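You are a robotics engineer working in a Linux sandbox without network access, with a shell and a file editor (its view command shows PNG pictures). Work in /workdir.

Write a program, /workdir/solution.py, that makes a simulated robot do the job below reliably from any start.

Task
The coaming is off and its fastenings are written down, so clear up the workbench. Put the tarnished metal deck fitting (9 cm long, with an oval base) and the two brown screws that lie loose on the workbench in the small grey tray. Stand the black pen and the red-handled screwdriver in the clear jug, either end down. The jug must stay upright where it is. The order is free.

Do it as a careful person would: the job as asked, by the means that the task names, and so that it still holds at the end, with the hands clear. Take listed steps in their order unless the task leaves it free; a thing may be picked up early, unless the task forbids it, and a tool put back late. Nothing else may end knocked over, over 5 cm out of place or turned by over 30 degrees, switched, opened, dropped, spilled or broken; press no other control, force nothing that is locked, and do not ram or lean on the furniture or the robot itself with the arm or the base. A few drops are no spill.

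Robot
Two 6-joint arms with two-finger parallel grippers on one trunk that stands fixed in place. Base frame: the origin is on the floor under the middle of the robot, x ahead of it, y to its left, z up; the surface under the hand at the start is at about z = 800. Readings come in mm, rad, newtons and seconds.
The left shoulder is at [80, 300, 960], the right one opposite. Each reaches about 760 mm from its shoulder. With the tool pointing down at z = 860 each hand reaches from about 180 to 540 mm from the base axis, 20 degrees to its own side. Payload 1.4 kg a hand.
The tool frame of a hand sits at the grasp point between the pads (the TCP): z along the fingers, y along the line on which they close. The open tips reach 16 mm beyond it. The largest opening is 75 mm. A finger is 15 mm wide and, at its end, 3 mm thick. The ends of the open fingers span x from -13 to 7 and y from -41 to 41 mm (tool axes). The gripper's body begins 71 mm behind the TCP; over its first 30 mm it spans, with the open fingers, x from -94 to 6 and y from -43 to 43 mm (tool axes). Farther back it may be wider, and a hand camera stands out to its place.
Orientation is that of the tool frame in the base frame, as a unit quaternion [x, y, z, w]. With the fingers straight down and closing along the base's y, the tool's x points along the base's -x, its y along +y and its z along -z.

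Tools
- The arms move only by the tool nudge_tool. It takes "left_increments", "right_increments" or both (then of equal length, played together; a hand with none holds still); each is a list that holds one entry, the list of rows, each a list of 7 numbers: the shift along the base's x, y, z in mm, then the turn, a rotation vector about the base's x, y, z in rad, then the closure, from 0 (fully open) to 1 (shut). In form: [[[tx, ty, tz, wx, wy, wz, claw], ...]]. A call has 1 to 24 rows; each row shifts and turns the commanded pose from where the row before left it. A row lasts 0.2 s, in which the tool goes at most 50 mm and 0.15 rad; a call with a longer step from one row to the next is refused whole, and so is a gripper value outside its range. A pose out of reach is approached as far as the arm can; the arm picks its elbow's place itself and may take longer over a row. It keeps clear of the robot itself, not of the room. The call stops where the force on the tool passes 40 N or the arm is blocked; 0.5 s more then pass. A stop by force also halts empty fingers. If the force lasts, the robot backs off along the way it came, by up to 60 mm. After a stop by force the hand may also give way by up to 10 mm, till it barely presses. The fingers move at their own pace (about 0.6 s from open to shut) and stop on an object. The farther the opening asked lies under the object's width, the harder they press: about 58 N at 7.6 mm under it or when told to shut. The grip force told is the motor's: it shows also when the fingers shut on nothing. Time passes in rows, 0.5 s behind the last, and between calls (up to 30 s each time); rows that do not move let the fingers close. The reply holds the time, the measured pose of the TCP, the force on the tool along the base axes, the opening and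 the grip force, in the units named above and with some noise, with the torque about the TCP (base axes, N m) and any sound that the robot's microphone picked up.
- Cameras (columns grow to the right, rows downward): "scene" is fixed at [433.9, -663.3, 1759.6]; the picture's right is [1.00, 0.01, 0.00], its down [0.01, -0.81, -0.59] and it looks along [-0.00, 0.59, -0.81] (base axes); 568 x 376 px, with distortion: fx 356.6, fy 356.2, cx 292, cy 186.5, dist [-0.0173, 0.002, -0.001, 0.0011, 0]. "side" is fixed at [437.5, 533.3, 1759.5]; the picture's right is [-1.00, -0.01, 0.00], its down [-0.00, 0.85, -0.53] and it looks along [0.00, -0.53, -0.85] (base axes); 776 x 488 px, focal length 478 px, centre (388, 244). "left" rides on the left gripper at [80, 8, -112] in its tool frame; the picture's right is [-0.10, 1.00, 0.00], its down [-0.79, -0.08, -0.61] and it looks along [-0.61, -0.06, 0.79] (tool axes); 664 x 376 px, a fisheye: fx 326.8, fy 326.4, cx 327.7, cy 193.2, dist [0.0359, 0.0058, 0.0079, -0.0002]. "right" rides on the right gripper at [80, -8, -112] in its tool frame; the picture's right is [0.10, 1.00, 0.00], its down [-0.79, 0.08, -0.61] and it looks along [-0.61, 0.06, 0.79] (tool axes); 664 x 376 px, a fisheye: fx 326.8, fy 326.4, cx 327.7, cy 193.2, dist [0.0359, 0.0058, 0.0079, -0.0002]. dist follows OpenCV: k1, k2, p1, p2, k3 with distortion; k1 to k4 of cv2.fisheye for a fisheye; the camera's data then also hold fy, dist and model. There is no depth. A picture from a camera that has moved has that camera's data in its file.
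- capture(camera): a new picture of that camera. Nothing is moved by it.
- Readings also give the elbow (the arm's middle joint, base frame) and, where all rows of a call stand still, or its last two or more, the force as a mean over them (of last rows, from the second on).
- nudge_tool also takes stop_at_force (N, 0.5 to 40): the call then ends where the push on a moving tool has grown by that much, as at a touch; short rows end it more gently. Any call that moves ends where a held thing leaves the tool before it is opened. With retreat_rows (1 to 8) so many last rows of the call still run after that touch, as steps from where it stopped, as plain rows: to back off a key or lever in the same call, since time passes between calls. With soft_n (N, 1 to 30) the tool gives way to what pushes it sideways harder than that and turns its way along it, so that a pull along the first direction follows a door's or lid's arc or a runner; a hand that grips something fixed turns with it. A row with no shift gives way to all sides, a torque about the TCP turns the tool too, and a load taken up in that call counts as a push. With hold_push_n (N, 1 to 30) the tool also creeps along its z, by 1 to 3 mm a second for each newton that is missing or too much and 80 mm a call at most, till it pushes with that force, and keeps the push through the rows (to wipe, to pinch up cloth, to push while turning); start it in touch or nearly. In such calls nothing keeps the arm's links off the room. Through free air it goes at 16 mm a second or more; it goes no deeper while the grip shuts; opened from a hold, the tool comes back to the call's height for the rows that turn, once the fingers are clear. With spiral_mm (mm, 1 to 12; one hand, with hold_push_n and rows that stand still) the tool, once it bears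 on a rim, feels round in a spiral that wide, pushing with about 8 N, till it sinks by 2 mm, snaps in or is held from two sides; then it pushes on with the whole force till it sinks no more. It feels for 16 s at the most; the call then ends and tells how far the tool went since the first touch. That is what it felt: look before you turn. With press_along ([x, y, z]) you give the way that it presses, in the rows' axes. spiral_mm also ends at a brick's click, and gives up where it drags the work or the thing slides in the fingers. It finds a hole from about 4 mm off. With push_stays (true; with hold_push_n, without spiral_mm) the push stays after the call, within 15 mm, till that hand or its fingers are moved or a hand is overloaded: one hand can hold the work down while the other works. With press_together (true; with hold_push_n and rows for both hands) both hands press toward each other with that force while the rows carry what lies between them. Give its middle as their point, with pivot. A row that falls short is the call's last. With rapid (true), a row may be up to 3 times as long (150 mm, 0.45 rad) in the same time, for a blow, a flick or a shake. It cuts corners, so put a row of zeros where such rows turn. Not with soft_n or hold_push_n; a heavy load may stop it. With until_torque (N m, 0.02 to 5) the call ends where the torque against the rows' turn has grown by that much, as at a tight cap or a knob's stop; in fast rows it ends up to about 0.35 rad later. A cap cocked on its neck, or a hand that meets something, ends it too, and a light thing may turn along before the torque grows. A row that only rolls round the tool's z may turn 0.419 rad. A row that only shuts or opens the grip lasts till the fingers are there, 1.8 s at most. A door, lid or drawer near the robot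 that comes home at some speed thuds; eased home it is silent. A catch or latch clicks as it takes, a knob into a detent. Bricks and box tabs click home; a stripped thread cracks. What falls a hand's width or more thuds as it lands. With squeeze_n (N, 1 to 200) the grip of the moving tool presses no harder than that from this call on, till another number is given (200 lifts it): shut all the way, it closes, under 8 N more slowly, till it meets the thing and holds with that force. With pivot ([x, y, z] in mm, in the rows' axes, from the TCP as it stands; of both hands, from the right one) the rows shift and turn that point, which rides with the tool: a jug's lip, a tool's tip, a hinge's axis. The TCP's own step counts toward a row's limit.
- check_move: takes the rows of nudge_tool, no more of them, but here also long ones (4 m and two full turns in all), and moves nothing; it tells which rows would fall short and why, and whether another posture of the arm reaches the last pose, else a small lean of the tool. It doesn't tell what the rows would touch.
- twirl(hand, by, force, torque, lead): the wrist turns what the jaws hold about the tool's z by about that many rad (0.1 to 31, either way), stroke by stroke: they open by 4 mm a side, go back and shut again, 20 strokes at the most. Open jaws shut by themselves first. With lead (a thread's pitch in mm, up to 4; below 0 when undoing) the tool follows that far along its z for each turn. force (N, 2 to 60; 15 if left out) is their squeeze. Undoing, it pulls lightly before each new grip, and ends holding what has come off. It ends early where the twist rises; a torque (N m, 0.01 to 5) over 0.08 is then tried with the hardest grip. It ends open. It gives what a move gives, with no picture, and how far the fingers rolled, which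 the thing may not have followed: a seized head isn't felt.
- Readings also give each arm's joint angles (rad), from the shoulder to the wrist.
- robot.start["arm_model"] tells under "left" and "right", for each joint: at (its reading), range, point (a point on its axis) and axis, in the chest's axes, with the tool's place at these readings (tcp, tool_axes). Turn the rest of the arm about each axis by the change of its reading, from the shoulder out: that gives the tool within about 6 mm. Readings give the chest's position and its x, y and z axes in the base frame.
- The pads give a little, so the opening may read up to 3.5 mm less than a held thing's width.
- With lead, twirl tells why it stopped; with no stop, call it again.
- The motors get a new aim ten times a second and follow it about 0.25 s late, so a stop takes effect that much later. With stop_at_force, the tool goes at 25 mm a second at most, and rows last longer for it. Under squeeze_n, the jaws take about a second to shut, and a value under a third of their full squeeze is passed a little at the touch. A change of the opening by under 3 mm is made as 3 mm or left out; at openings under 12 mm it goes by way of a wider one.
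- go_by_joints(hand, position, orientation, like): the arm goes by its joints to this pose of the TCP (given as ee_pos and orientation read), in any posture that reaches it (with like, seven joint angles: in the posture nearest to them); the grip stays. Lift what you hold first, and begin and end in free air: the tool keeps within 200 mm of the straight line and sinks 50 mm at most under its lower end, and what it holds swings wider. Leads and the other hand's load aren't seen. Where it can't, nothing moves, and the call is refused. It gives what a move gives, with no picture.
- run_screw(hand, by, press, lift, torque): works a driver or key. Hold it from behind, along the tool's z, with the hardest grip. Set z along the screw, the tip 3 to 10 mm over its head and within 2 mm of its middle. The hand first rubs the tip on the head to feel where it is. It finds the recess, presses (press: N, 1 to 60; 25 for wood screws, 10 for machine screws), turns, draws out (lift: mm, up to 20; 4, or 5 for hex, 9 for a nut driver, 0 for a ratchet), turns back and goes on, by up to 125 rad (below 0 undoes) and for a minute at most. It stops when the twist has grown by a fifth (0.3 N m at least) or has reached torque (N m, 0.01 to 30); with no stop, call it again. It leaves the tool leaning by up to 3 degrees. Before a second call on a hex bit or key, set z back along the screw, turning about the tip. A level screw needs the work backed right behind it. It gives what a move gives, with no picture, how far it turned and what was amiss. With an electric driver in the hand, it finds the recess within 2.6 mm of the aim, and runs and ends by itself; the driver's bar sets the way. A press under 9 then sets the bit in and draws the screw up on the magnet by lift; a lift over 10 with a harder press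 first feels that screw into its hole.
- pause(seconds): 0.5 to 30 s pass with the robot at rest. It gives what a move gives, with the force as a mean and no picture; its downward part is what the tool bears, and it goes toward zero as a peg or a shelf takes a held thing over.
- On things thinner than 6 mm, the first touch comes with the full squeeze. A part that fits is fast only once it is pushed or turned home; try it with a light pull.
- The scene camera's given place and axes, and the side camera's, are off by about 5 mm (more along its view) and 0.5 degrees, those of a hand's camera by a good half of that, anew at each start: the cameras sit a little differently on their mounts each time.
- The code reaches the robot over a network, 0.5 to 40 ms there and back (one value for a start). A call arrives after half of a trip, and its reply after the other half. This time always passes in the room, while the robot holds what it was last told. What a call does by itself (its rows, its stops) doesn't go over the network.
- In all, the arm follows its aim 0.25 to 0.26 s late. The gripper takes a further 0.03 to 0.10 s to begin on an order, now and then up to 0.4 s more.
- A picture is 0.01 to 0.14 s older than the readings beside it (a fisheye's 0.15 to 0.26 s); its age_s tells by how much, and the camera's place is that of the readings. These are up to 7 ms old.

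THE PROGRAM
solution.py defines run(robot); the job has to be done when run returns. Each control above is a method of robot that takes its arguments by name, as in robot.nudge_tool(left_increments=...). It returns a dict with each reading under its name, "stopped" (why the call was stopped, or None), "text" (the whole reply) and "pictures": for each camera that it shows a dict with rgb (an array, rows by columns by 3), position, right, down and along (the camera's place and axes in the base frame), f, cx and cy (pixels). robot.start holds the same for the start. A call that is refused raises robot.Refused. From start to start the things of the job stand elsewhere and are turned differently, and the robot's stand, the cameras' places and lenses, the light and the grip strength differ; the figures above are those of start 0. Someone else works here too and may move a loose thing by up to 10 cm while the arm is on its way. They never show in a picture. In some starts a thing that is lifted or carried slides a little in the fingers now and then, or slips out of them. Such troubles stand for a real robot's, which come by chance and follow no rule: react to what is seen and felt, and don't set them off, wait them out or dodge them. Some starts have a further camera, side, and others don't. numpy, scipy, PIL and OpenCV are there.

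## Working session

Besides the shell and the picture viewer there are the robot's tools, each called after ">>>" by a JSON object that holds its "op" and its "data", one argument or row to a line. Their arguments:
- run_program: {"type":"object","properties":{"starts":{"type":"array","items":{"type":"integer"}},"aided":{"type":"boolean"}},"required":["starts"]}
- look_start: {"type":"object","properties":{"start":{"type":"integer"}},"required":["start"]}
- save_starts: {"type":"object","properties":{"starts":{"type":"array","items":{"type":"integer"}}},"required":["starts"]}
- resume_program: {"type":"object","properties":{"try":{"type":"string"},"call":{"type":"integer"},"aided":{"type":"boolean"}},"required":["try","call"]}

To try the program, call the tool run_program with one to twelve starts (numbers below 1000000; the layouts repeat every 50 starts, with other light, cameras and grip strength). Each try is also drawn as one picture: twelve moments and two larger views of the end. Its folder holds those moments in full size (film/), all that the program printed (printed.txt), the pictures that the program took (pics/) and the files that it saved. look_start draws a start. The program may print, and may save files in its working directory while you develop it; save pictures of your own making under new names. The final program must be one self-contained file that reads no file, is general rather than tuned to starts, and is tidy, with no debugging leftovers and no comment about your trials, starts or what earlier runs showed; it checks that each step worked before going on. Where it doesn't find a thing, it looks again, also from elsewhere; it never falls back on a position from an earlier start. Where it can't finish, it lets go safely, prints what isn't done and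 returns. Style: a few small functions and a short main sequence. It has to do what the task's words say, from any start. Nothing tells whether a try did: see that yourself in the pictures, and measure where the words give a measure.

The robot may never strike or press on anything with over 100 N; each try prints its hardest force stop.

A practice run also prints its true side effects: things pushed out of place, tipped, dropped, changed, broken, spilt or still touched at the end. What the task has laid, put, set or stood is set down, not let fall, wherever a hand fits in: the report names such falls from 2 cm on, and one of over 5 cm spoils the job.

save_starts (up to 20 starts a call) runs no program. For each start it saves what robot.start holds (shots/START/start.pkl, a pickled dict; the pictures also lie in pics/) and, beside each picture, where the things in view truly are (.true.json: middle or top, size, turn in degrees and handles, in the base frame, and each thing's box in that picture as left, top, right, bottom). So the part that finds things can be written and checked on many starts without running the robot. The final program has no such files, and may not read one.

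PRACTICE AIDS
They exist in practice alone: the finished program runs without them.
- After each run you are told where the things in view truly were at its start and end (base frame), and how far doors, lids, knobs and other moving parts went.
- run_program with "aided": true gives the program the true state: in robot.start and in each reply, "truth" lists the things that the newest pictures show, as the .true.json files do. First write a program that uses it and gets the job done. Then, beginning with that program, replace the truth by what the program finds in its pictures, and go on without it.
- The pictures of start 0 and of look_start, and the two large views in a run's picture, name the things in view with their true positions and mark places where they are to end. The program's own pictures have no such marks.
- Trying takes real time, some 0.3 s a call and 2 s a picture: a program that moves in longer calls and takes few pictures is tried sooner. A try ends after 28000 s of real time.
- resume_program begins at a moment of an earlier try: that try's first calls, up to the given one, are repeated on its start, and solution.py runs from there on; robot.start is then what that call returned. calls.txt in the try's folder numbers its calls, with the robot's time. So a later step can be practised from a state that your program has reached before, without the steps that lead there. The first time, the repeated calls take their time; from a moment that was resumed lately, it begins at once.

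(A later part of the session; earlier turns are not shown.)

```bash
cd /workdir; cat src/a_geo.py src/b_view.py
```

```text
"""Clear the workbench: fitting and screws into the tray, pen and screwdriver into the jug.

Lengths are in mm and angles in rad; poses are 4x4 frames in the robot's base frame.
"""
from dataclasses import dataclass
from functools import partial
from itertools import product

import cv2
import numpy as np
from scipy import ndimage
from scipy.linalg import block_diag
from scipy.spatial.distance import cdist
from scipy.spatial.transform import Rotation

BENCH = 800.0
CORNER, SPAN = np.array([120.0, -780.0]), np.array([900.0, 1560.0])  # the mapped area
SIDE = {"left": 1, "right": -1}
UPPER, FORE, FORE_BEND, WRIST, HAND = 264.0, 252.2, 0.2402, 74.0, np.array([44.0, 0.0, 166.4])
LIMITS = np.array([[-2.4, -1.53, 0.45, -1.535, -1.535, -2.059], [2.4, 2.059, 3.054, 1.535, 1.535, 2.059]])
CAMERA = np.array([80.0, 0.0, -112.0])  # in the tool's frame
RANDOM = np.random.default_rng(0)


@dataclass(eq=False)
class Thing:
    """Its frame lies in the middle of its axis, `level` over its underside, with x toward the tip (the jug's handle)."""
    kind: str
    length: float
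    width: float
    level: float
    goal: "Thing" = None
    pose: np.ndarray = None
    moves: int = 0  # how often it has been set down
    done: bool = False
    lost: bool = True  # its pose, if it has one, is only where it was seen last


class Trouble(Exception):
    """A step that didn't work."""


def require(condition, problem):
    if not condition:
        raise Trouble(problem)


# ---------------------------------------------------------------- geometry

def frame(x=0, y=0, z=0, yaw=0, lean=0, pitch=0):
    """Frames shifted to x, y, z and then turned about their z, x and y."""
    values = np.stack(np.broadcast_arrays(x, y, z, yaw, lean, pitch), -1).astype(float)
    flat = values.reshape(-1, 6)
    frames = np.tile(np.eye(4), (len(flat), 1, 1))
    frames[:, :3, 3], frames[:, :3, :3] = flat[:, :3], Rotation.from_euler("ZXY", flat[:, 3:]).as_matrix()
    return frames.reshape(*values.shape[:-1], 4, 4)


def tool(x, y, z, heading=0, tilt=0, lean=0):
    """Tool poses: fingers down, then tilted to point along the heading, away from the camera."""
    return frame(x, y, z, heading, lean, np.pi - tilt)


def carry(frames, points):
    return np.asarray(points) @ frames[..., :3, :3].swapaxes(-1, -2) + frames[..., None, :3, 3]


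def offset(frames, change):
    """Frames turned about their own origin (rotation vector) and shifted, both in base axes."""
    moved = frames.copy()
    moved[..., :3, :3] = Rotation.from_rotvec(change[..., :3]).as_matrix() @ frames[..., :3, :3]
    moved[..., :3, 3] += change[..., 3:]
    return moved


def change(start, end):
    return np.r_[Rotation.from_matrix(end[:3, :3] @ start[:3, :3].T).as_rotvec(), end[:3, 3] - start[:3, 3]]


def apart(start, end):
    """The way from one pose to another: its shift, or what its turn is worth."""
    step = change(start, end)
    return max(350 * np.linalg.norm(step[:3]), np.linalg.norm(step[3:]))


def along(corners, step):
    """Points at most a step apart on the line through the corners."""
    parts = [np.linspace(a, b, int(np.linalg.norm(np.subtract(a, b)[:3]) / step) + 2)[1:]
             for a, b in zip(corners, corners[1:])]
    return np.concatenate([corners[:1], *parts])


def search(cost, bounds, rounds=16, size=200):
    """The cheapest parameters within the bounds that breeding from random samples finds, and their cost."""
    low, high = np.transpose(bounds)
    samples = RANDOM.uniform(low, high, (5 * size, len(low)))
    costs = cost(*samples.T)
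    for spread in np.geomspace(0.4, 0.03, rounds):
        best = np.argsort(costs)[:size // 5]
        mother, father = samples[RANDOM.choice(best, (2, size))]
        dice = RANDOM.random(mother.shape)
        young = np.where(dice < 0.25, father, mother) + (dice > 0.6) * RANDOM.normal(0, spread * (high - low), dice.shape)
        young = young.clip(low, high)
        samples, costs = np.r_[samples[best], young], np.r_[costs[best], cost(*young.T)]
    return samples[costs.argmin()], costs.min()


def tool_at(hand, joints):
    q = np.moveaxis(joints, -1, 0)
    elbow = frame(60, 300 * SIDE[hand], 960, q[0]) @ frame(20, pitch=q[1]) @ frame(z=UPPER, pitch=q[2] - FORE_BEND)
    wrist = elbow @ frame(z=FORE, pitch=q[3] + FORE_BEND) @ frame(z=WRIST, lean=q[4])
    return wrist @ frame(yaw=q[5]) @ frame(*HAND)


def solve(hand, poses):
    """Joint angles for tool poses; out of reach, the elbow comes out straight, beyond its limit."""
    x, y, z = np.moveaxis(carry(poses, [-HAND])[..., 0, :] - [60, 300 * SIDE[hand], 960], -1, 0)
    yaw = np.arctan2(y, x)
    turn = frame(yaw=-yaw) @ poses
    pitch = np.arctan2(turn[..., 0, 2], turn[..., 2, 2]) % (2 * np.pi)
    out, up = np.hypot(x, y) - 20 - WRIST * np.sin(pitch), z - WRIST * np.cos(pitch)
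    stretch = (out**2 + up**2 - UPPER**2 - FORE**2) / (2 * UPPER * FORE)
    bend = np.arccos(np.clip(stretch, -1, 1)) - np.maximum(stretch - 1, 0)
    shoulder = np.arctan2(out, up) - np.arctan2(FORE * np.sin(bend), UPPER + FORE * np.cos(bend))
    return np.stack([yaw, shoulder, bend + FORE_BEND, pitch - shoulder - bend - FORE_BEND,
                     -np.arcsin(np.clip(turn[..., 1, 2], -1, 1)), np.arctan2(turn[..., 1, 0], turn[..., 1, 1])], -1)


def slack(joints):
    return np.minimum(joints - LIMITS[0], LIMITS[1] - joints).min(-1)


def steps(hand, corners, pace):
    """Poses from the first corner through the others, at most a pace apart.

    A stretched arm strays far from its readings, above all when fast: so the elbow stays bent, and slow near the stretch.
    """
    path = [offset(a, part * change(a, b)) for a, b in zip(corners, corners[1:]) for part in np.linspace(0, 1, 6)]
    joints = solve(hand, np.array(path))
    joints += np.outer(np.maximum(FORE_BEND + 0.4 - joints[:, 2], 0), [0, -0.5, 1, -0.5, 0, 0])
    path, stretch = tool_at(hand, joints), 1 / (joints[:, 2] - FORE_BEND)
    rows = np.maximum([apart(a, b) / pace for a, b in zip(path, path[1:])], 9 * np.abs(np.diff(stretch)))
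    marks = np.cumsum([0, *rows + 1e-6])
    places = np.interp(np.linspace(0, marks[-1], int(marks[-1]) + 2)[1:], marks, range(len(marks)))
    return [offset(path[i], (place - i) * change(*path[i:i + 2])) for place, i in zip(places, np.int32(np.ceil(places) - 1))]


def carry_balls(frames, balls):
    points = carry(frames, balls[..., :3])
    return np.concatenate([points, np.broadcast_to(balls[..., 3:], (*points.shape[:-1], 1))], -1)


def hand_outline():
    """Balls (x, y, z, radius) on the fingers' edges, the gripper's body, the camera and the wrist."""
    x, z = along([(6, -71), (6, 16), (-6, 16), (-13, 8), (-48, -36), (-70, -46), (-94, -51)], 9).T
    back = np.interp(z, [-52, -5, 16], [24, 7, 3])
    fingers = np.concatenate([np.c_[x, y, z, 0 * x] for y in (back, -back, back / 20, -back / 20)])
    corners = (1, 38), (1, -38), (-89, -38), (-89, 38), (1, 38)
    body = [along([(x, y, z, 5) for x, y in corners], 13) for z in (-76, -96)]
    camera = along([(0, 0, -115, 12), (75, 0, -122, 12), (94, 0, -122, 26)], 15)
    return np.concatenate([fingers, *body, camera, [(-44, 0, z, 40) for z in (-115, -140, -166, -200, -240)]])


HAND_BALLS, SIDE_MOTOR = hand_outline(), np.array([(-40, 0, 0, 40), (-70, 0, 0, 44), (-65, 0, -35, 38)])


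def hand_balls(poses, joints, opening):
    """The hand's outline at these tool poses. The motor at the wrist's side doesn't turn with the last joint."""
    fingers = np.sign(HAND_BALLS[:, 1]) * (HAND_BALLS[:, 3] == 0)
    balls = HAND_BALLS + np.multiply.outer(opening, np.outer(fingers, [0, 0.5, 0, 0]))
    wrist = poses @ frame(*-HAND, -joints[..., 5])
    return np.concatenate([carry_balls(poses, balls), carry_balls(wrist, SIDE_MOTOR)], -2)


# ---------------------------------------------------------------- pictures

def grid(cell, z, corner=CORNER, span=SPAN):
    x, y = np.meshgrid(*(np.arange(c, c + s, cell) for c, s in zip(corner, span)), indexing="ij")
    return np.stack([x, y, np.full(x.shape, z)], -1).astype(np.float32)


def ramp(value, zero, one):
    return np.clip((value - zero) / (one - zero), 0, 1)


def edge_ways(shades, points):
    """The edges on a grid of points as complex numbers: twice the edge's angle, and up to 1 for its crispness."""
    cell = points[1, 0, 0] - points[0, 0, 0]
    along_x, along_y = np.gradient(cv2.GaussianBlur(shades, (0, 0), 1 / cell), cell, axis=(0, 1))
    slope = along_x + 1j * along_y
    return np.complex64((slope**2).sum(-1) / ((np.abs(slope)**2).sum(-1) + 0.05**2))


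class View:
    """A picture and its camera's place, set right by an error: a turn about the pivot, and a shift."""

    def __init__(self, picture, hand=None, joints=None, opening=0, error=np.zeros(6)):
        self.picture, self.hand, self.joints = picture, hand, joints
        self.smooth = cv2.GaussianBlur(picture["rgb"], (0, 0), 0.7)
        self.clear = np.full(self.smooth.shape[:2], 255, np.uint8)
        self.pivot = tool_at(hand, joints)[:3, 3] if hand else np.array(picture["position"], float)
        if hand:
            self.correct(np.zeros(6))
            self.hide_gripper(tool_at(hand, joints), opening / 2)
        self.correct(error)
        wood, seen = self.sample(self.smooth, grid(6, BENCH, (330, -500), (290, 1000)))
        self.wood = np.log(np.median(wood[seen] if seen.any() else wood[0], 0) + 8).astype(np.float32)
        self.find_marks()

    def correct(self, error):
        turn = Rotation.from_rotvec(error[:3]).as_matrix()
        self.error = error
        self.axes = np.array([self.picture[axis] for axis in ("right", "down", "along")]) @ turn.T
        self.eye = self.pivot + turn @ (self.picture["position"] - self.pivot) + error[3:]

    def project(self, points):
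        lens, k = self.picture, self.picture.get("dist", np.zeros(5))
        x, y, z = np.moveaxis((points - self.eye) @ self.axes.T, -1, 0)
        if lens.get("model") == "fisheye":
            r = np.hypot(x, y) + 1e-9
            angle = np.minimum(np.arctan2(r, z), 1.6)
            x, y = [x, y] * (angle * np.polyval([*k[3::-1], 1], angle**2) / r)
        else:
            x, y = np.clip([x, y] / np.maximum(z, 1), -1.5, 1.5)
            r2 = x * x + y * y
            radial = np.polyval([k[4], k[1], k[0], 1], r2) + 2 * k[2] * y + 2 * k[3] * x
            x, y = x * radial + k[3] * r2, y * radial + k[2] * r2
        return np.stack([lens["f"] * x + lens["cx"], lens.get("fy", lens["f"]) * y + lens["cy"]], -1).astype(np.float32)

    def hide_gripper(self, pose, gap):
        finger = (7, 17, 3), (-7, 17, 3), (7, -5, 7), (7, -52, 24), (-60, -40, 3), (7, -71, 24)
        parts = [[(x, side * y, z) for x, z, back in finger for y in (gap, gap + back)] for side in (1, -1)]
        for part in [*parts, list(product((7, -94), (-45, -20, 0, 20, 45), (-50, -71)))]:
            cv2.fillConvexPoly(self.clear, cv2.convexHull(self.project(carry(pose, part)).round().astype(np.int32)), 0)
        self.clear = cv2.erode(self.clear, np.ones((15, 15)))

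    def sample(self, image, points):
        """The image's values at these points in the room, and which of them are in sight."""
        pixels = self.project(points)
        return cv2.remap(image, pixels, None, cv2.INTER_LINEAR), cv2.remap(self.clear, pixels, None, cv2.INTER_LINEAR) == 255

    def find_marks(self):
        """Marks on the bench top, seen as from straight above: their rays and their looks."""
        grey, seen = self.sample(cv2.cvtColor(self.picture["rgb"], cv2.COLOR_RGB2GRAY), grid(1.5, BENCH))
        shade, seen = np.log(grey + np.float32(15)), seen.astype(np.uint8)
        mean = cv2.GaussianBlur(shade * seen, (0, 0), 20) / (cv2.GaussianBlur(np.float32(seen), (0, 0), 20) + 1e-6)
        flat = np.clip(128 + 160.0 * seen * (shade - mean), 0, 255).astype(np.uint8)
        sift = cv2.SIFT_create(1500, contrastThreshold=0.012)
        marks = list({mark.pt: mark for mark in sift.detect(flat, cv2.erode(seen, np.ones((13, 13))))}.values())
        for mark in marks:
            mark.angle = 0
        marks, self.looks = sift.compute(flat, marks)
        spots = np.reshape([(*(CORNER + 1.5 * np.flip(mark.pt)), BENCH) for mark in marks], (-1, 3))
        self.rays = (spots - self.eye) @ self.axes.T
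        odd = cv2.blur(self.cue("odd", grid(3, BENCH))[0], (7, 7))
        self.flat = ramp(odd[tuple(((spots[:, :2] - CORNER) / 3).astype(int).T)], 0.1, 0.02)

    def cue(self, name, points):
        """How the colours at these points differ from the bench's wood, in sun or shade, and which are in sight."""
        colours, seen = self.sample(self.smooth, points)
        shades = np.log(colours + np.float32(8)) - self.wood
        red, green, blue = np.moveaxis(shades, -1, 0)
        light = (red + green + blue) / 3
        pale, olive = blue - red + light / 2, green - (red + blue) / 2
        cues = {
            "pale": lambda: np.clip(3 * pale, -0.5, 1),
            "blue": lambda: ramp(np.maximum(pale, blue - red - 0.15), 0.1, 0.3),
            "red": lambda: ramp(red - green, 0.3, 0.7),
            "olive": lambda: np.clip(olive / 0.06, -1, 1),
            "cold": lambda: blue - red,
            "black": lambda: ramp(light, -0.35, -0.8) * ramp(blue - red, -0.1, 0.15),
            "brown": lambda: ramp(pale, -0.12, -0.45) * ramp(red - green, 0.6, 0.4),
            "odd": lambda: ramp(np.hypot(np.hypot(pale / 0.2, olive / 0.045), 3 * ramp(light, -0.3, -0.9)), 0.6, 1.4),
            "straight": lambda: edge_ways(shades, points).real,
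            "slanted": lambda: edge_ways(shades, points).imag}
        return cues[name](), seen

    def footing(self):
        """Where the marks lie on the bench, their rays' slopes, and how the error moves them."""
        rays = self.rays @ self.axes
        slope = rays[:, :2] / -rays[:, 2:]
        spots = self.eye[:2] + slope * (self.eye[2] - BENCH)
        lever = np.c_[spots, np.full(len(spots), BENCH)] - self.pivot
        moves = np.concatenate([np.cross(np.eye(3), lever[:, None]), np.tile(np.eye(3), (len(spots), 1, 1))], 1)
        return spots, slope, moves[..., :2] + moves[..., 2:] * slope[:, None]


def error_link(first, second):
    """Covariance of a hand's errors in two sets of postures: offsets in its joints, and a part that drifts."""
    def offsets(q):
        arm = frame(yaw=q[:, 0])[:, :3, :3]
        wrist = (frame(yaw=q[:, 0], pitch=q[:, 1:4].sum(1)) @ frame(lean=q[:, 4]))[:, :3, :3]
        modes = np.zeros((len(q), 6, 7))
        modes[:, :3, :4] = np.stack([arm[..., 2], arm[..., 1], wrist[..., 0], wrist[..., 2]], -1) * [0.014, 0.04, 0.03, 0.045]
        modes[:, 3:, 4:] = 2.5 * arm
        return modes.reshape(-1, 7)
    drift = np.kron(np.exp(-2 * cdist(first, second, "sqeuclidean")), np.diag(np.repeat([0.01, 2.5], 3)**2))
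    return offsets(first) @ offsets(second).T + drift


def error_covariance(views):
    covariance = block_diag(*[np.diag(np.repeat([0.006, 1.0] if view.hand else [0.007, 4.0], 3)**2) for view in views])
    for hand in {view.hand for view in views} - {None}:
        own = np.repeat([view.hand == hand for view in views], 6)
        joints = np.array([view.joints for view in views if view.hand == hand])
        covariance[np.ix_(own, own)] += error_link(joints, joints)
    return covariance


def match(a, b, window):
    if min(len(a.rays), len(b.rays)) < 2:
        return np.zeros((2, 0), int)
    unlike = (a.looks**2).sum(1)[:, None] + (b.looks**2).sum(1) - 2 * a.looks @ b.looks.T
    unlike[cdist(a.footing()[0], b.footing()[0]) > window] = 600**2
    i, j = np.arange(len(unlike)), unlike.argmin(1)
    best, second = np.partition(unlike, 1, axis=1)[:, :2].T
    good = (unlike.argmin(0)[j] == i) & (best < 0.75**2 * second) & (best < 280**2)
    return i[good], j[good]


def register(views, known=(), window=60):
    """Set the views' errors so that their marks meet on the bench, and meet those of the known views."""
    every, n = [*views, *known], 6 * len(views)
    pairs = [(a, b, *match(every[a], every[b], window)) for a in range(len(views)) for b in range(a + 1, len(every))]
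    prior, fixed = np.linalg.inv(error_covariance(every)), [view.footing() for view in known]
    for scale in np.geomspace(window / 3, 1.5, 20):
        spots, slopes, moves = zip(*[view.footing() for view in views], *fixed)
        errors = np.concatenate([view.error for view in every])
        normal, gradient = prior.copy(), prior @ errors
        for a, b, i, j in pairs:
            # A mark above the bench misses only along the parallax, so the miss across it is weighed first.
            parallax = slopes[a][i] - slopes[b][j] + 1e-6
            parallax /= np.linalg.norm(parallax, axis=1, keepdims=True)
            ways = np.stack([parallax[:, ::-1] * [1, -1], parallax], 1)
            miss = np.einsum("nwk,nk->nw", ways, spots[a][i] - spots[b][j])
            weight = np.cumprod(1 / (1 + (miss / scale)**2)**2, axis=1) / (2.5 + scale / 3)**2
            weight[:, 1] *= np.maximum(every[a].flat[i] * every[b].flat[j], ramp(scale, 4, 12))
            effect = np.einsum("nwk,npk->nwp", ways, np.concatenate([moves[a][i], -moves[b][j]], 1))
            both = np.r_[6 * a:6 * a + 6, 6 * b:6 * b + 6]
            normal[np.ix_(both, both)] += np.einsum("nwp,nw,nwq->pq", effect, weight, effect)
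            gradient[both] += np.einsum("nwp,nw->p", effect, weight * miss)
        for view, error in zip(views, (errors[:n] - np.linalg.solve(normal[:n, :n], gradient[:n])).reshape(-1, 6)):
            view.correct(error)
```

```bash
cd /workdir; cat src/c_find.py
```

```text
# ---------------------------------------------------------------- finding things

def mosaic(views, cue, points):
    samples = [view.cue(cue, points) for view in views]
    return sum(values * seen for values, seen in samples) / (sum(np.float32(seen) for _, seen in samples) + 0.01)


def oval(x, y, length, width):
    return np.hypot(np.maximum(np.abs(x) - (length - width) / 2, 0), y) - width / 2


def edge_distance(thing, x, y):
    """How far points, in the thing's own axes, lie outside its footprint."""
    if thing.kind == "tray":
        return np.maximum(np.abs(x) - thing.length / 2, np.abs(y) - thing.width / 2)
    return oval(x, y, thing.length, thing.width)


def band(distance, inner, outer):
    weights = ramp(distance, inner - 1, inner + 1) * ramp(distance, outer + 1, outer - 1)
    return weights / weights.sum()


def contour(edge, level, weight):
    along_x, along_y = np.gradient(edge)
    ways = weight * band(edge, -1.5, 1.5) * np.exp(2j * np.arctan2(along_y, along_x))
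    return ("straight", level, ways.real), ("slanted", level, ways.imag)


def pattern(thing, x, y):
    """What the thing looks like: weights for cues, each on a level above the bench."""
    edge = edge_distance(thing, x, y)
    if thing.kind == "tray":
        return [("blue", level, 0.8 * (band(edge, -10, 0) - band(edge, 0, 10))) for level in (2, 31)]
    if thing.kind == "jug":
        return [("pale", 6, 2 * (band(edge, -28, -15) - band(edge, -13, -4))), ("odd", 6, -0.7 * band(edge, -8, 4)),
                *contour(edge + 13, 3, 1)]
    if thing.kind == "screwdriver":
        handle, shaft = oval(x + 21, y, 91, 25), oval(x - 46, y, 38, 6)
        return [("red", 13, band(handle, -13, 0) - band(handle, 1, 10)), ("pale", 13, 0.4 * (band(shaft, -4, 0) - band(shaft, 3, 8)))]
    if thing.kind == "pen":
        edge = np.maximum(np.abs(y) - np.interp(x, [-20, 35, 54, 66], [5.7, 5, 3, 0]), np.abs(x) - 66)
        return [("black", 6, band(edge, -8, 0) - band(edge, 1, 7)), ("odd", 6, -0.4 * band(edge, 8, 18)), *contour(edge, 6, 1)]
    if thing.kind == "fitting":
        edge = np.maximum.reduce([np.abs(x) - 43, np.abs(y) - 14, 0.7 * (np.abs(x) + np.abs(y) - 46)])  # its base plate
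        return [("odd", 4, 0.8 * band(edge, -18, 0) - 0.3 * band(edge, 1, 10) - band(edge, 15, 35)),
                ("odd", 24, 0.2 * band(oval(x, y, 50, 30), -15, 0)), ("olive", 4, 0.6 * band(edge, -18, 0)),
                *contour(edge, 3, 1.5)]
    return [("brown", 4, band(edge, -6, -1) - band(edge, 2, 7)), ("odd", 4, -0.4 * band(edge, 8, 16))]


def best_match(thing, views, others, bench, centre, reach, cell, yaws):
    """The best score of the thing's pattern near the centre, on the bench and apart from the others, and its pose."""
    corner, end = np.clip([np.subtract(centre, reach), np.add(centre, reach)], *bench)
    span = np.maximum(end - corner, 2 * cell)
    border = int((thing.length / 2 + 36) / cell)
    spots = grid(cell, 0, [-border * cell] * 2, [(2 * border + 0.5) * cell] * 2)
    points = grid(cell, BENCH, np.subtract(corner, border * cell), np.add(span, 2 * border * cell))
    on_bench = (points[..., 0] > bench[0][0] + 4) & (points[..., 0] < bench[1][0] - 4)
    images = [on_bench * mosaic(views, cue, points + np.float32([0, 0, level]))
              for cue, level, _ in pattern(thing, *spots.T[:2])]
    points = points[border:-border, border:-border]
    taken, found = gaps_to(others, points) < 10, []
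    for yaw in yaws:
        layers = pattern(thing, *np.moveaxis(carry(frame(yaw=-yaw), spots), -1, 0)[:2])
        score = sum(cv2.matchTemplate(image, np.float32(layer[2]), cv2.TM_CCORR) for image, layer in zip(images, layers))
        score[taken] = -1
        best = np.unravel_index(score.argmax(), score.shape)
        found.append((score[best], frame(*points[best][:2], BENCH + thing.level, yaw)))
    return max(found, key=lambda entry: entry[0])


def gaps_to(things, points):
    """Distance of points on the bench from the nearest of the things."""
    gaps = np.full(points.shape[:-1], np.inf)
    for thing in things:
        x, y, _ = np.moveaxis(carry(np.linalg.inv(frame(*thing.pose[:3, 3], heading(thing.pose))), points), -1, 0)
        gaps = np.minimum(gaps, edge_distance(thing, x, y))
    return gaps


def heading(pose):
    return np.arctan2(pose[1, 0], pose[0, 0])


def locate(thing, views, others, bench, centre=(0, 0), reach=1000):
    """The score and pose of the thing's best match: first roughly, then finely."""
    turn = {"jug": 0.1, "pen": 2 * np.pi, "screwdriver": 2 * np.pi}.get(thing.kind, np.pi)
    step = 0.1 if thing.kind == "pen" else 0.2
    _, pose = best_match(thing, views, others, bench, centre, reach, 2, np.arange(0, turn, step))
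    yaws = heading(pose) + np.add.outer([0, np.pi] if turn > np.pi else 0, np.linspace(-step, step, 9))
    return best_match(thing, views, others, bench, pose[:2, 3], 14, 1, yaws.ravel())


def handle_direction(pose, views):
    """Where round the jug at this pose the views show an upright bar of colder colour than what lies behind it."""
    turns, z = np.meshgrid(np.radians(np.arange(360)), np.arange(35, 125, 3))
    points = pose[:3, 3] + np.stack([94 * np.cos(turns), 94 * np.sin(turns), z], -1)
    total, count = 0, 60
    for view in views:
        across = np.cross([0, 0, 1], points - view.eye)
        across /= np.linalg.norm(across, axis=-1, keepdims=True)
        cold, seen = zip(*[view.cue("cold", points + step * across) for step in (-13, -3, 3, 13)])
        bar = ramp((cold[1] + cold[2]) / 2 - np.maximum(cold[0], cold[3]), 0, 0.05)
        total, count = total + (bar * np.all(seen, 0)).sum(0), count + np.all(seen, 0).sum(0)
    return np.radians(ndimage.gaussian_filter1d(total / count, 3, mode="wrap").argmax())


def bench_extent(odd):
    """The x of the bench's near and far edges, from the map of what isn't wood."""
    rows, _ = ndimage.label(ndimage.median_filter(np.median(odd[:, 200:-200], 1), 21) < 0.3)
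    x = CORNER[0] + 2 * np.flatnonzero(rows == np.bincount(rows)[1:].argmax() + 1)
    return x[0], x[-1]


def finger_shift(view, pose, gap):
    """How far, in the tool's axes, the edges of the open fingers appear from their place."""
    edge = along([(6, 14, -27, 0, 1, 0), (6, 7, -8, 0, 1, 0), (6, 3, 13, 1, 1, 1), (6, 0, 13, 1, -1, 1),
                  (-6, 0, 13, 0, -1, 0), (-13, 0, 5, 0, -1, 0), (-30, 0, -18, 0, -1, 0)], 2) + [0, gap, 0, 0, 0, 0]
    points, outward = np.split(np.r_[edge, edge * [1, -1, 1, 1, -1, 1]], 2, axis=1)
    grey = np.log(view.smooth.mean(-1, dtype=np.float32) + 20)

    def cost(*shift):
        shifted = points + np.transpose(shift)[:, None]
        inside, outside = [view.sample(grey, carry(pose, shifted + step * outward))[0] for step in (-0.8, 0.8)]
        return np.square(shift).sum(0) / 40**2 - np.tanh(np.abs(inside - outside) / 0.4).mean(1)

    return search(cost, [(-10, 10)] * 3)[0]
```

```bash
cd /workdir; cat src/d_plan.py
```

```text
# ---------------------------------------------------------------- planning

IMPOSSIBLE = 1000
HOVER = 70
LIDS = {"tray": np.array([(-20, 0, -13, 45), (20, 0, -13, 45)]), "jug": np.array([(0, 0, 95, 60)])}


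def outline(thing):
    """Balls (x, y, z, radius) that outline the thing in its own frame."""
    l, w = thing.length / 2, thing.width / 2
    if thing.kind == "tray":
        return along([(x * (l - 2), y * (w - 2), 30, 2) for x, y in ((1, 1), (1, -1), (-1, -1), (-1, 1), (1, 1))], 2)
    if thing.kind == "jug":
        rim = [((w - 2) * np.cos(turn), (w - 2) * np.sin(turn), 143, 2) for turn in np.linspace(0, 2 * np.pi, 150)]
        return np.r_[rim, along([(w + 10, 0, 125, 11), (w + 35, 0, 125, 11)], 5)]
    body = along([(w - l, 0, 0, w), (l - w, 0, 0, w)], 8)
    return np.r_[body, body + [0, 0, 28, -3]] if thing.kind == "fitting" else body


class Room:
    """What the arm has to keep off: a height map, kept as one distance map for each height."""

    def __init__(self, things, clutter=False, hollow=None):
        tops = np.zeros((SPAN / 2).astype(int), np.float32) + np.float32(BENCH + 48) * clutter
        tops[:10] = BENCH + 240  # the robot's own trunk
        balls = [ball for thing in things for ball in carry_balls(thing.pose, outline(thing))]
        for thing in things:
            if thing.goal is None and thing is not hollow:
                balls += list(carry_balls(thing.pose, LIDS[thing.kind]))
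        for x, y, z, radius in sorted(balls, key=lambda ball: ball[2] + ball[3]):
            cell = np.round(([x, y] - CORNER) / 2).astype(int)
            cv2.circle(tops, cell[::-1].tolist(), round(radius / 2), 16 * round((z + radius + 4) / 16), -1)
        self.tops = np.unique(tops)[1:]
        self.gaps = 2 * np.dstack([cv2.distanceTransform(np.uint8(tops < top), cv2.DIST_L2, 5) for top in self.tops])

    def clearance(self, balls):
        cells = np.round((balls[..., :2] - CORNER) / 2).clip(0, SPAN / 2 - 1).astype(int)
        above = np.maximum(np.float32(balls[..., 2:3]) - self.tops, 0)
        return (np.sqrt((self.gaps[cells[..., 0], cells[..., 1]]**2 + above**2).min(-1)) - balls[..., 3]).min(-1)

    def free_air(self, balls):
        return np.minimum(self.clearance(balls), (balls[..., 2] - balls[..., 3]).min(-1) - BENCH)


def shortfall(value, needed, wanted):
    """No cost from the wanted value up, 10 at the needed one, IMPOSSIBLE below it."""
    lack = np.maximum(wanted - value, 0) / (wanted - needed)
    return np.where(lack > 1, IMPOSSIBLE * lack, 10 * lack**2)


def above(poses, rise=HOVER, back=0):
    return frame(z=rise) @ poses @ frame(z=-back)


def descent_cost(arm, room, poses, opening, *approach):
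    """How hard it is to come down to these tool poses, and to go straight up again."""
    joints = arm.joints(poses)
    reach = np.minimum.reduce([slack(joints), *(slack(arm.joints(above(poses, *way))) for way in {(), approach})])
    balls = hand_balls(poses, joints, opening)
    behind = balls[..., np.r_[HAND_BALLS[:, 2] < -30, [True] * len(SIDE_MOTOR)], :]  # all but the fingertips
    over_bench = (behind[..., 2] - behind[..., 3]).min(-1) - BENCH
    return shortfall(reach, 0.03, 0.3) + shortfall(room.clearance(balls), 3, 18) + shortfall(over_bench, 10, 24)


def grip_bounds(thing, to_stand):
    """Ranges of a grip's place along the thing, side, tilt, lean, skew and opening."""
    end, opening = 12 - thing.length / 2, (thing.width + 12, min(thing.width + 40, 74))
    if to_stand:  # by its blunt end and tilted back, so that it sticks far out of the fingers
        return [(end, end + 4), (1, 1), (-0.45, -0.2), (-0.25, 0.25), (-0.15, 0.15), opening]
    place = {"screw": (0, 0), "fitting": (-10, 10), "pen": (end + 5, 35), "screwdriver": (end + 5, 0)}[thing.kind]
    return [place, (0, 1), (-0.3, 0.75), (-0.35, 0.35), (-0.8, 0.8), opening]


def picking(arm, room, thing, pose, place, side, tilt, lean, skew, opening):
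    """Tool poses that pick up the thing at this pose, the grips (tool in the thing's frame), and their cost."""
    grips = tool(place, 0, 0, np.pi * np.round(side), tilt, lean) @ frame(z=-14)
    tips = carry(grips, [(x, y * (thing.width / 2 + 2), 16) for x in (-6, 6) for y in (-1, 1)])
    grips = frame(z=-thing.level - tips[..., 2].min(-1)) @ grips
    poses = pose @ frame(place, yaw=skew) @ frame(-place) @ grips
    upright, square = {"fitting": (0.09, 0.28), "screw": (0.14, 0.25)}.get(thing.kind, (0.17, 0.35))
    awkward = (lean / upright)**2 + (skew / square)**2 + (tilt / 0.5)**2 + (3 * place / thing.length)**2
    return poses, grips, awkward + descent_cost(arm, room, poses, opening)


def lying(thing, x, y, floor, yaw, lean, pitch):
    """Poses in which the thing just touches the floor, and what its slope costs."""
    raised = (thing.length * np.abs(np.sin(pitch)) + thing.width * np.abs(np.sin(lean))) / 2
    return frame(x, y, floor + thing.level + raised, yaw, lean, pitch), (raised / 3.5)**2


class InTray:
    """Screws go to one end of the tray, which leaves room for the fitting."""
    bounds = [(-50, 50), (-30, 30), (-np.pi, np.pi), (-0.4, 0.4), (-0.5, 0.5)]
    approach, leeway, to_stand, is_goal = (), 20, False, True

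    def poses(self, thing, x, y, *turns):
        poses, cost = lying(thing, x, y, 2, *turns)
        return thing.goal.pose @ poses, cost + (thing.kind == "screw") * (50 - x) / 6


class InJug:
    """Tip down on the jug's floor, near the wall and slanted toward it, so that the thing comes to lean steeply."""
    bounds = [(-np.pi, np.pi), (-10, 30), (0.1, 0.3), (2, 4.3)]
    approach, leeway, to_stand, is_goal = (155, 45), 35, True, True

    def poses(self, thing, bearing, radius, slant, spin):
        tips = frame(*thing.goal.pose[:2, 3], BENCH + 6, bearing) @ frame(radius, pitch=slant)
        return tips @ frame(yaw=spin, pitch=np.pi / 2) @ frame(-thing.length / 2), ((32 - radius) / 9)**2


class OnBench:
    """A stop on the way, from where the arm nearest to the goal gets a good grip."""
    bounds = [(260, 560), (-450, 450), (-np.pi, np.pi), (-0.3, 0.3), (-0.15, 0.15), (0, 1)]
    approach, leeway, to_stand, is_goal = (), 25, False, False

    def __init__(self, next_arm, room):
        self.next_arm, self.room = next_arm, room

    def poses(self, thing, x, y, yaw, lean, pitch, side):
        poses, cost = lying(thing, x, y, BENCH, yaw, lean, pitch)
        grip = (12 - thing.length / 2, 1, -0.42) if thing.goal.kind == "jug" else (0, side, 0.2)
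        again = picking(self.next_arm, self.room, thing, frame(x, y, BENCH + thing.level, yaw), *grip, 0, 0, thing.width + 36)[2]
        crowded = shortfall(self.room.clearance(carry_balls(poses, outline(thing))), 15, 50)
        return poses, 14 * (1 + thing.moves) + cost + again + crowded


def putting(arm, room, contents, thing, grips, spot, *values):
    """Tool poses that put the gripped thing down at the spot, and their cost. The goal's contents may be touched."""
    poses, cost = spot.poses(thing, *values)
    load, tools, opening = carry_balls(poses, outline(thing)), poses @ grips, thing.width + 10
    tips = carry_balls(tools, np.array([(0, -opening / 2, 9, 7), (0, opening / 2, 9, 7)]))
    crowded = np.minimum(contents.clearance(load), contents.clearance(tips))
    cost = cost + shortfall(room.clearance(load), 1, 10) + 5 * ramp(crowded, 8, -12)
    return tools, cost + descent_cost(arm, room, tools, opening, *spot.approach)


def plan_look(arm, room, rest, thing, next_pose, wide):
    """A tool pose near the next one from which the hand's camera sees the thing well, past the fingers and their load."""
    wanted = 400 if wide else 145 + thing.length * (1 if thing.goal else 1.4)
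    aside = 0.5 * (arm.load is not None)

    def poses(yaw, tilt, lean, distance, down, across):
        ray = frame(pitch=-down) @ frame(lean=across) @ frame(z=distance)
        return tool(*thing.pose[:3, 3], yaw, tilt, lean) @ frame(*-(CAMERA + ray[..., :3, 3]).T)

    def cost(*values):
        tools = poses(*values)
        joints, sight = arm.joints(tools), carry(tools, [CAMERA])[:, 0] - thing.pose[:3, 3]
        ray = thing.pose[:3, 3] + [0, 0, 8] + sight[:, None] * np.linspace(0, 1, 25)[:, None]
        hidden = ramp(rest.clearance(np.dstack([ray, np.zeros(ray.shape[:2])])), 15, 0)
        slant = np.linalg.norm(sight[:, :2], axis=1) / sight[:, 2]
        framing = ((values[4] - 0.38) / 0.06)**2 + ((np.abs(values[5]) - aside) / 0.15)**2 + ((values[3] - wanted) / 25)**2
        return (shortfall(slack(joints), 0.03, 0.2) + shortfall(room.free_air(arm.balls(tools, joints)), 15, 45)
                + 10 * hidden + 2 * slant**2 + framing + 2 * ((joints - arm.joints(next_pose))**2).sum(1))

    values, least = search(cost, [(-np.pi, np.pi), (-0.5, 0.8), (-0.4, 0.4), (150, 480), (0.2, 0.5), (-0.7, 0.7)], 12, 150)
    require(least < IMPOSSIBLE, f"there is no view of the {thing.kind}")
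    return poses(*values)


def plan_route(arm, room, start, end):
    """Joint angles along a curve from start to end that bends up or aside as far as the room asks."""
    t = np.linspace(0, 1, 25)[:, None]

    def curves(*bends):
        first, second = np.moveaxis(np.reshape(np.transpose(bends), (-1, 2, 1, 6)), 1, 0)
        return start + t * (end - start) + 3 * t * (1 - t) * ((1 - t) * first + t * second)

    def free_air(joints):
        flat = joints.reshape(-1, 6)
        return room.free_air(arm.balls(arm.poses(flat), flat)).reshape(len(joints), -1)

    def cost(*bends):
        joints = curves(*bends)
        tight = (np.maximum(45 - free_air(joints), 0)**3).mean(1) / 1000
        return tight + np.square(bends).sum(0) + IMPOSSIBLE * np.maximum(0.02 - slack(joints[:, 1:]).min(1), 0)

    bends = np.zeros(12)
    if cost(*bends[:, None])[0] > 0.2:
        bends = search(cost, [(-0.4, 0.4), (-0.9, 0.1), (-0.6, 0.6), (-0.8, 0.5), (-0.2, 0.2), (0, 0)] * 2, 8, 40)[0]
    free = free_air(curves(*bends))[0]
    require(free.min() >= min(0, free[0], free[-1]), "there is no free way")
    return curves(*bends)[0]
```

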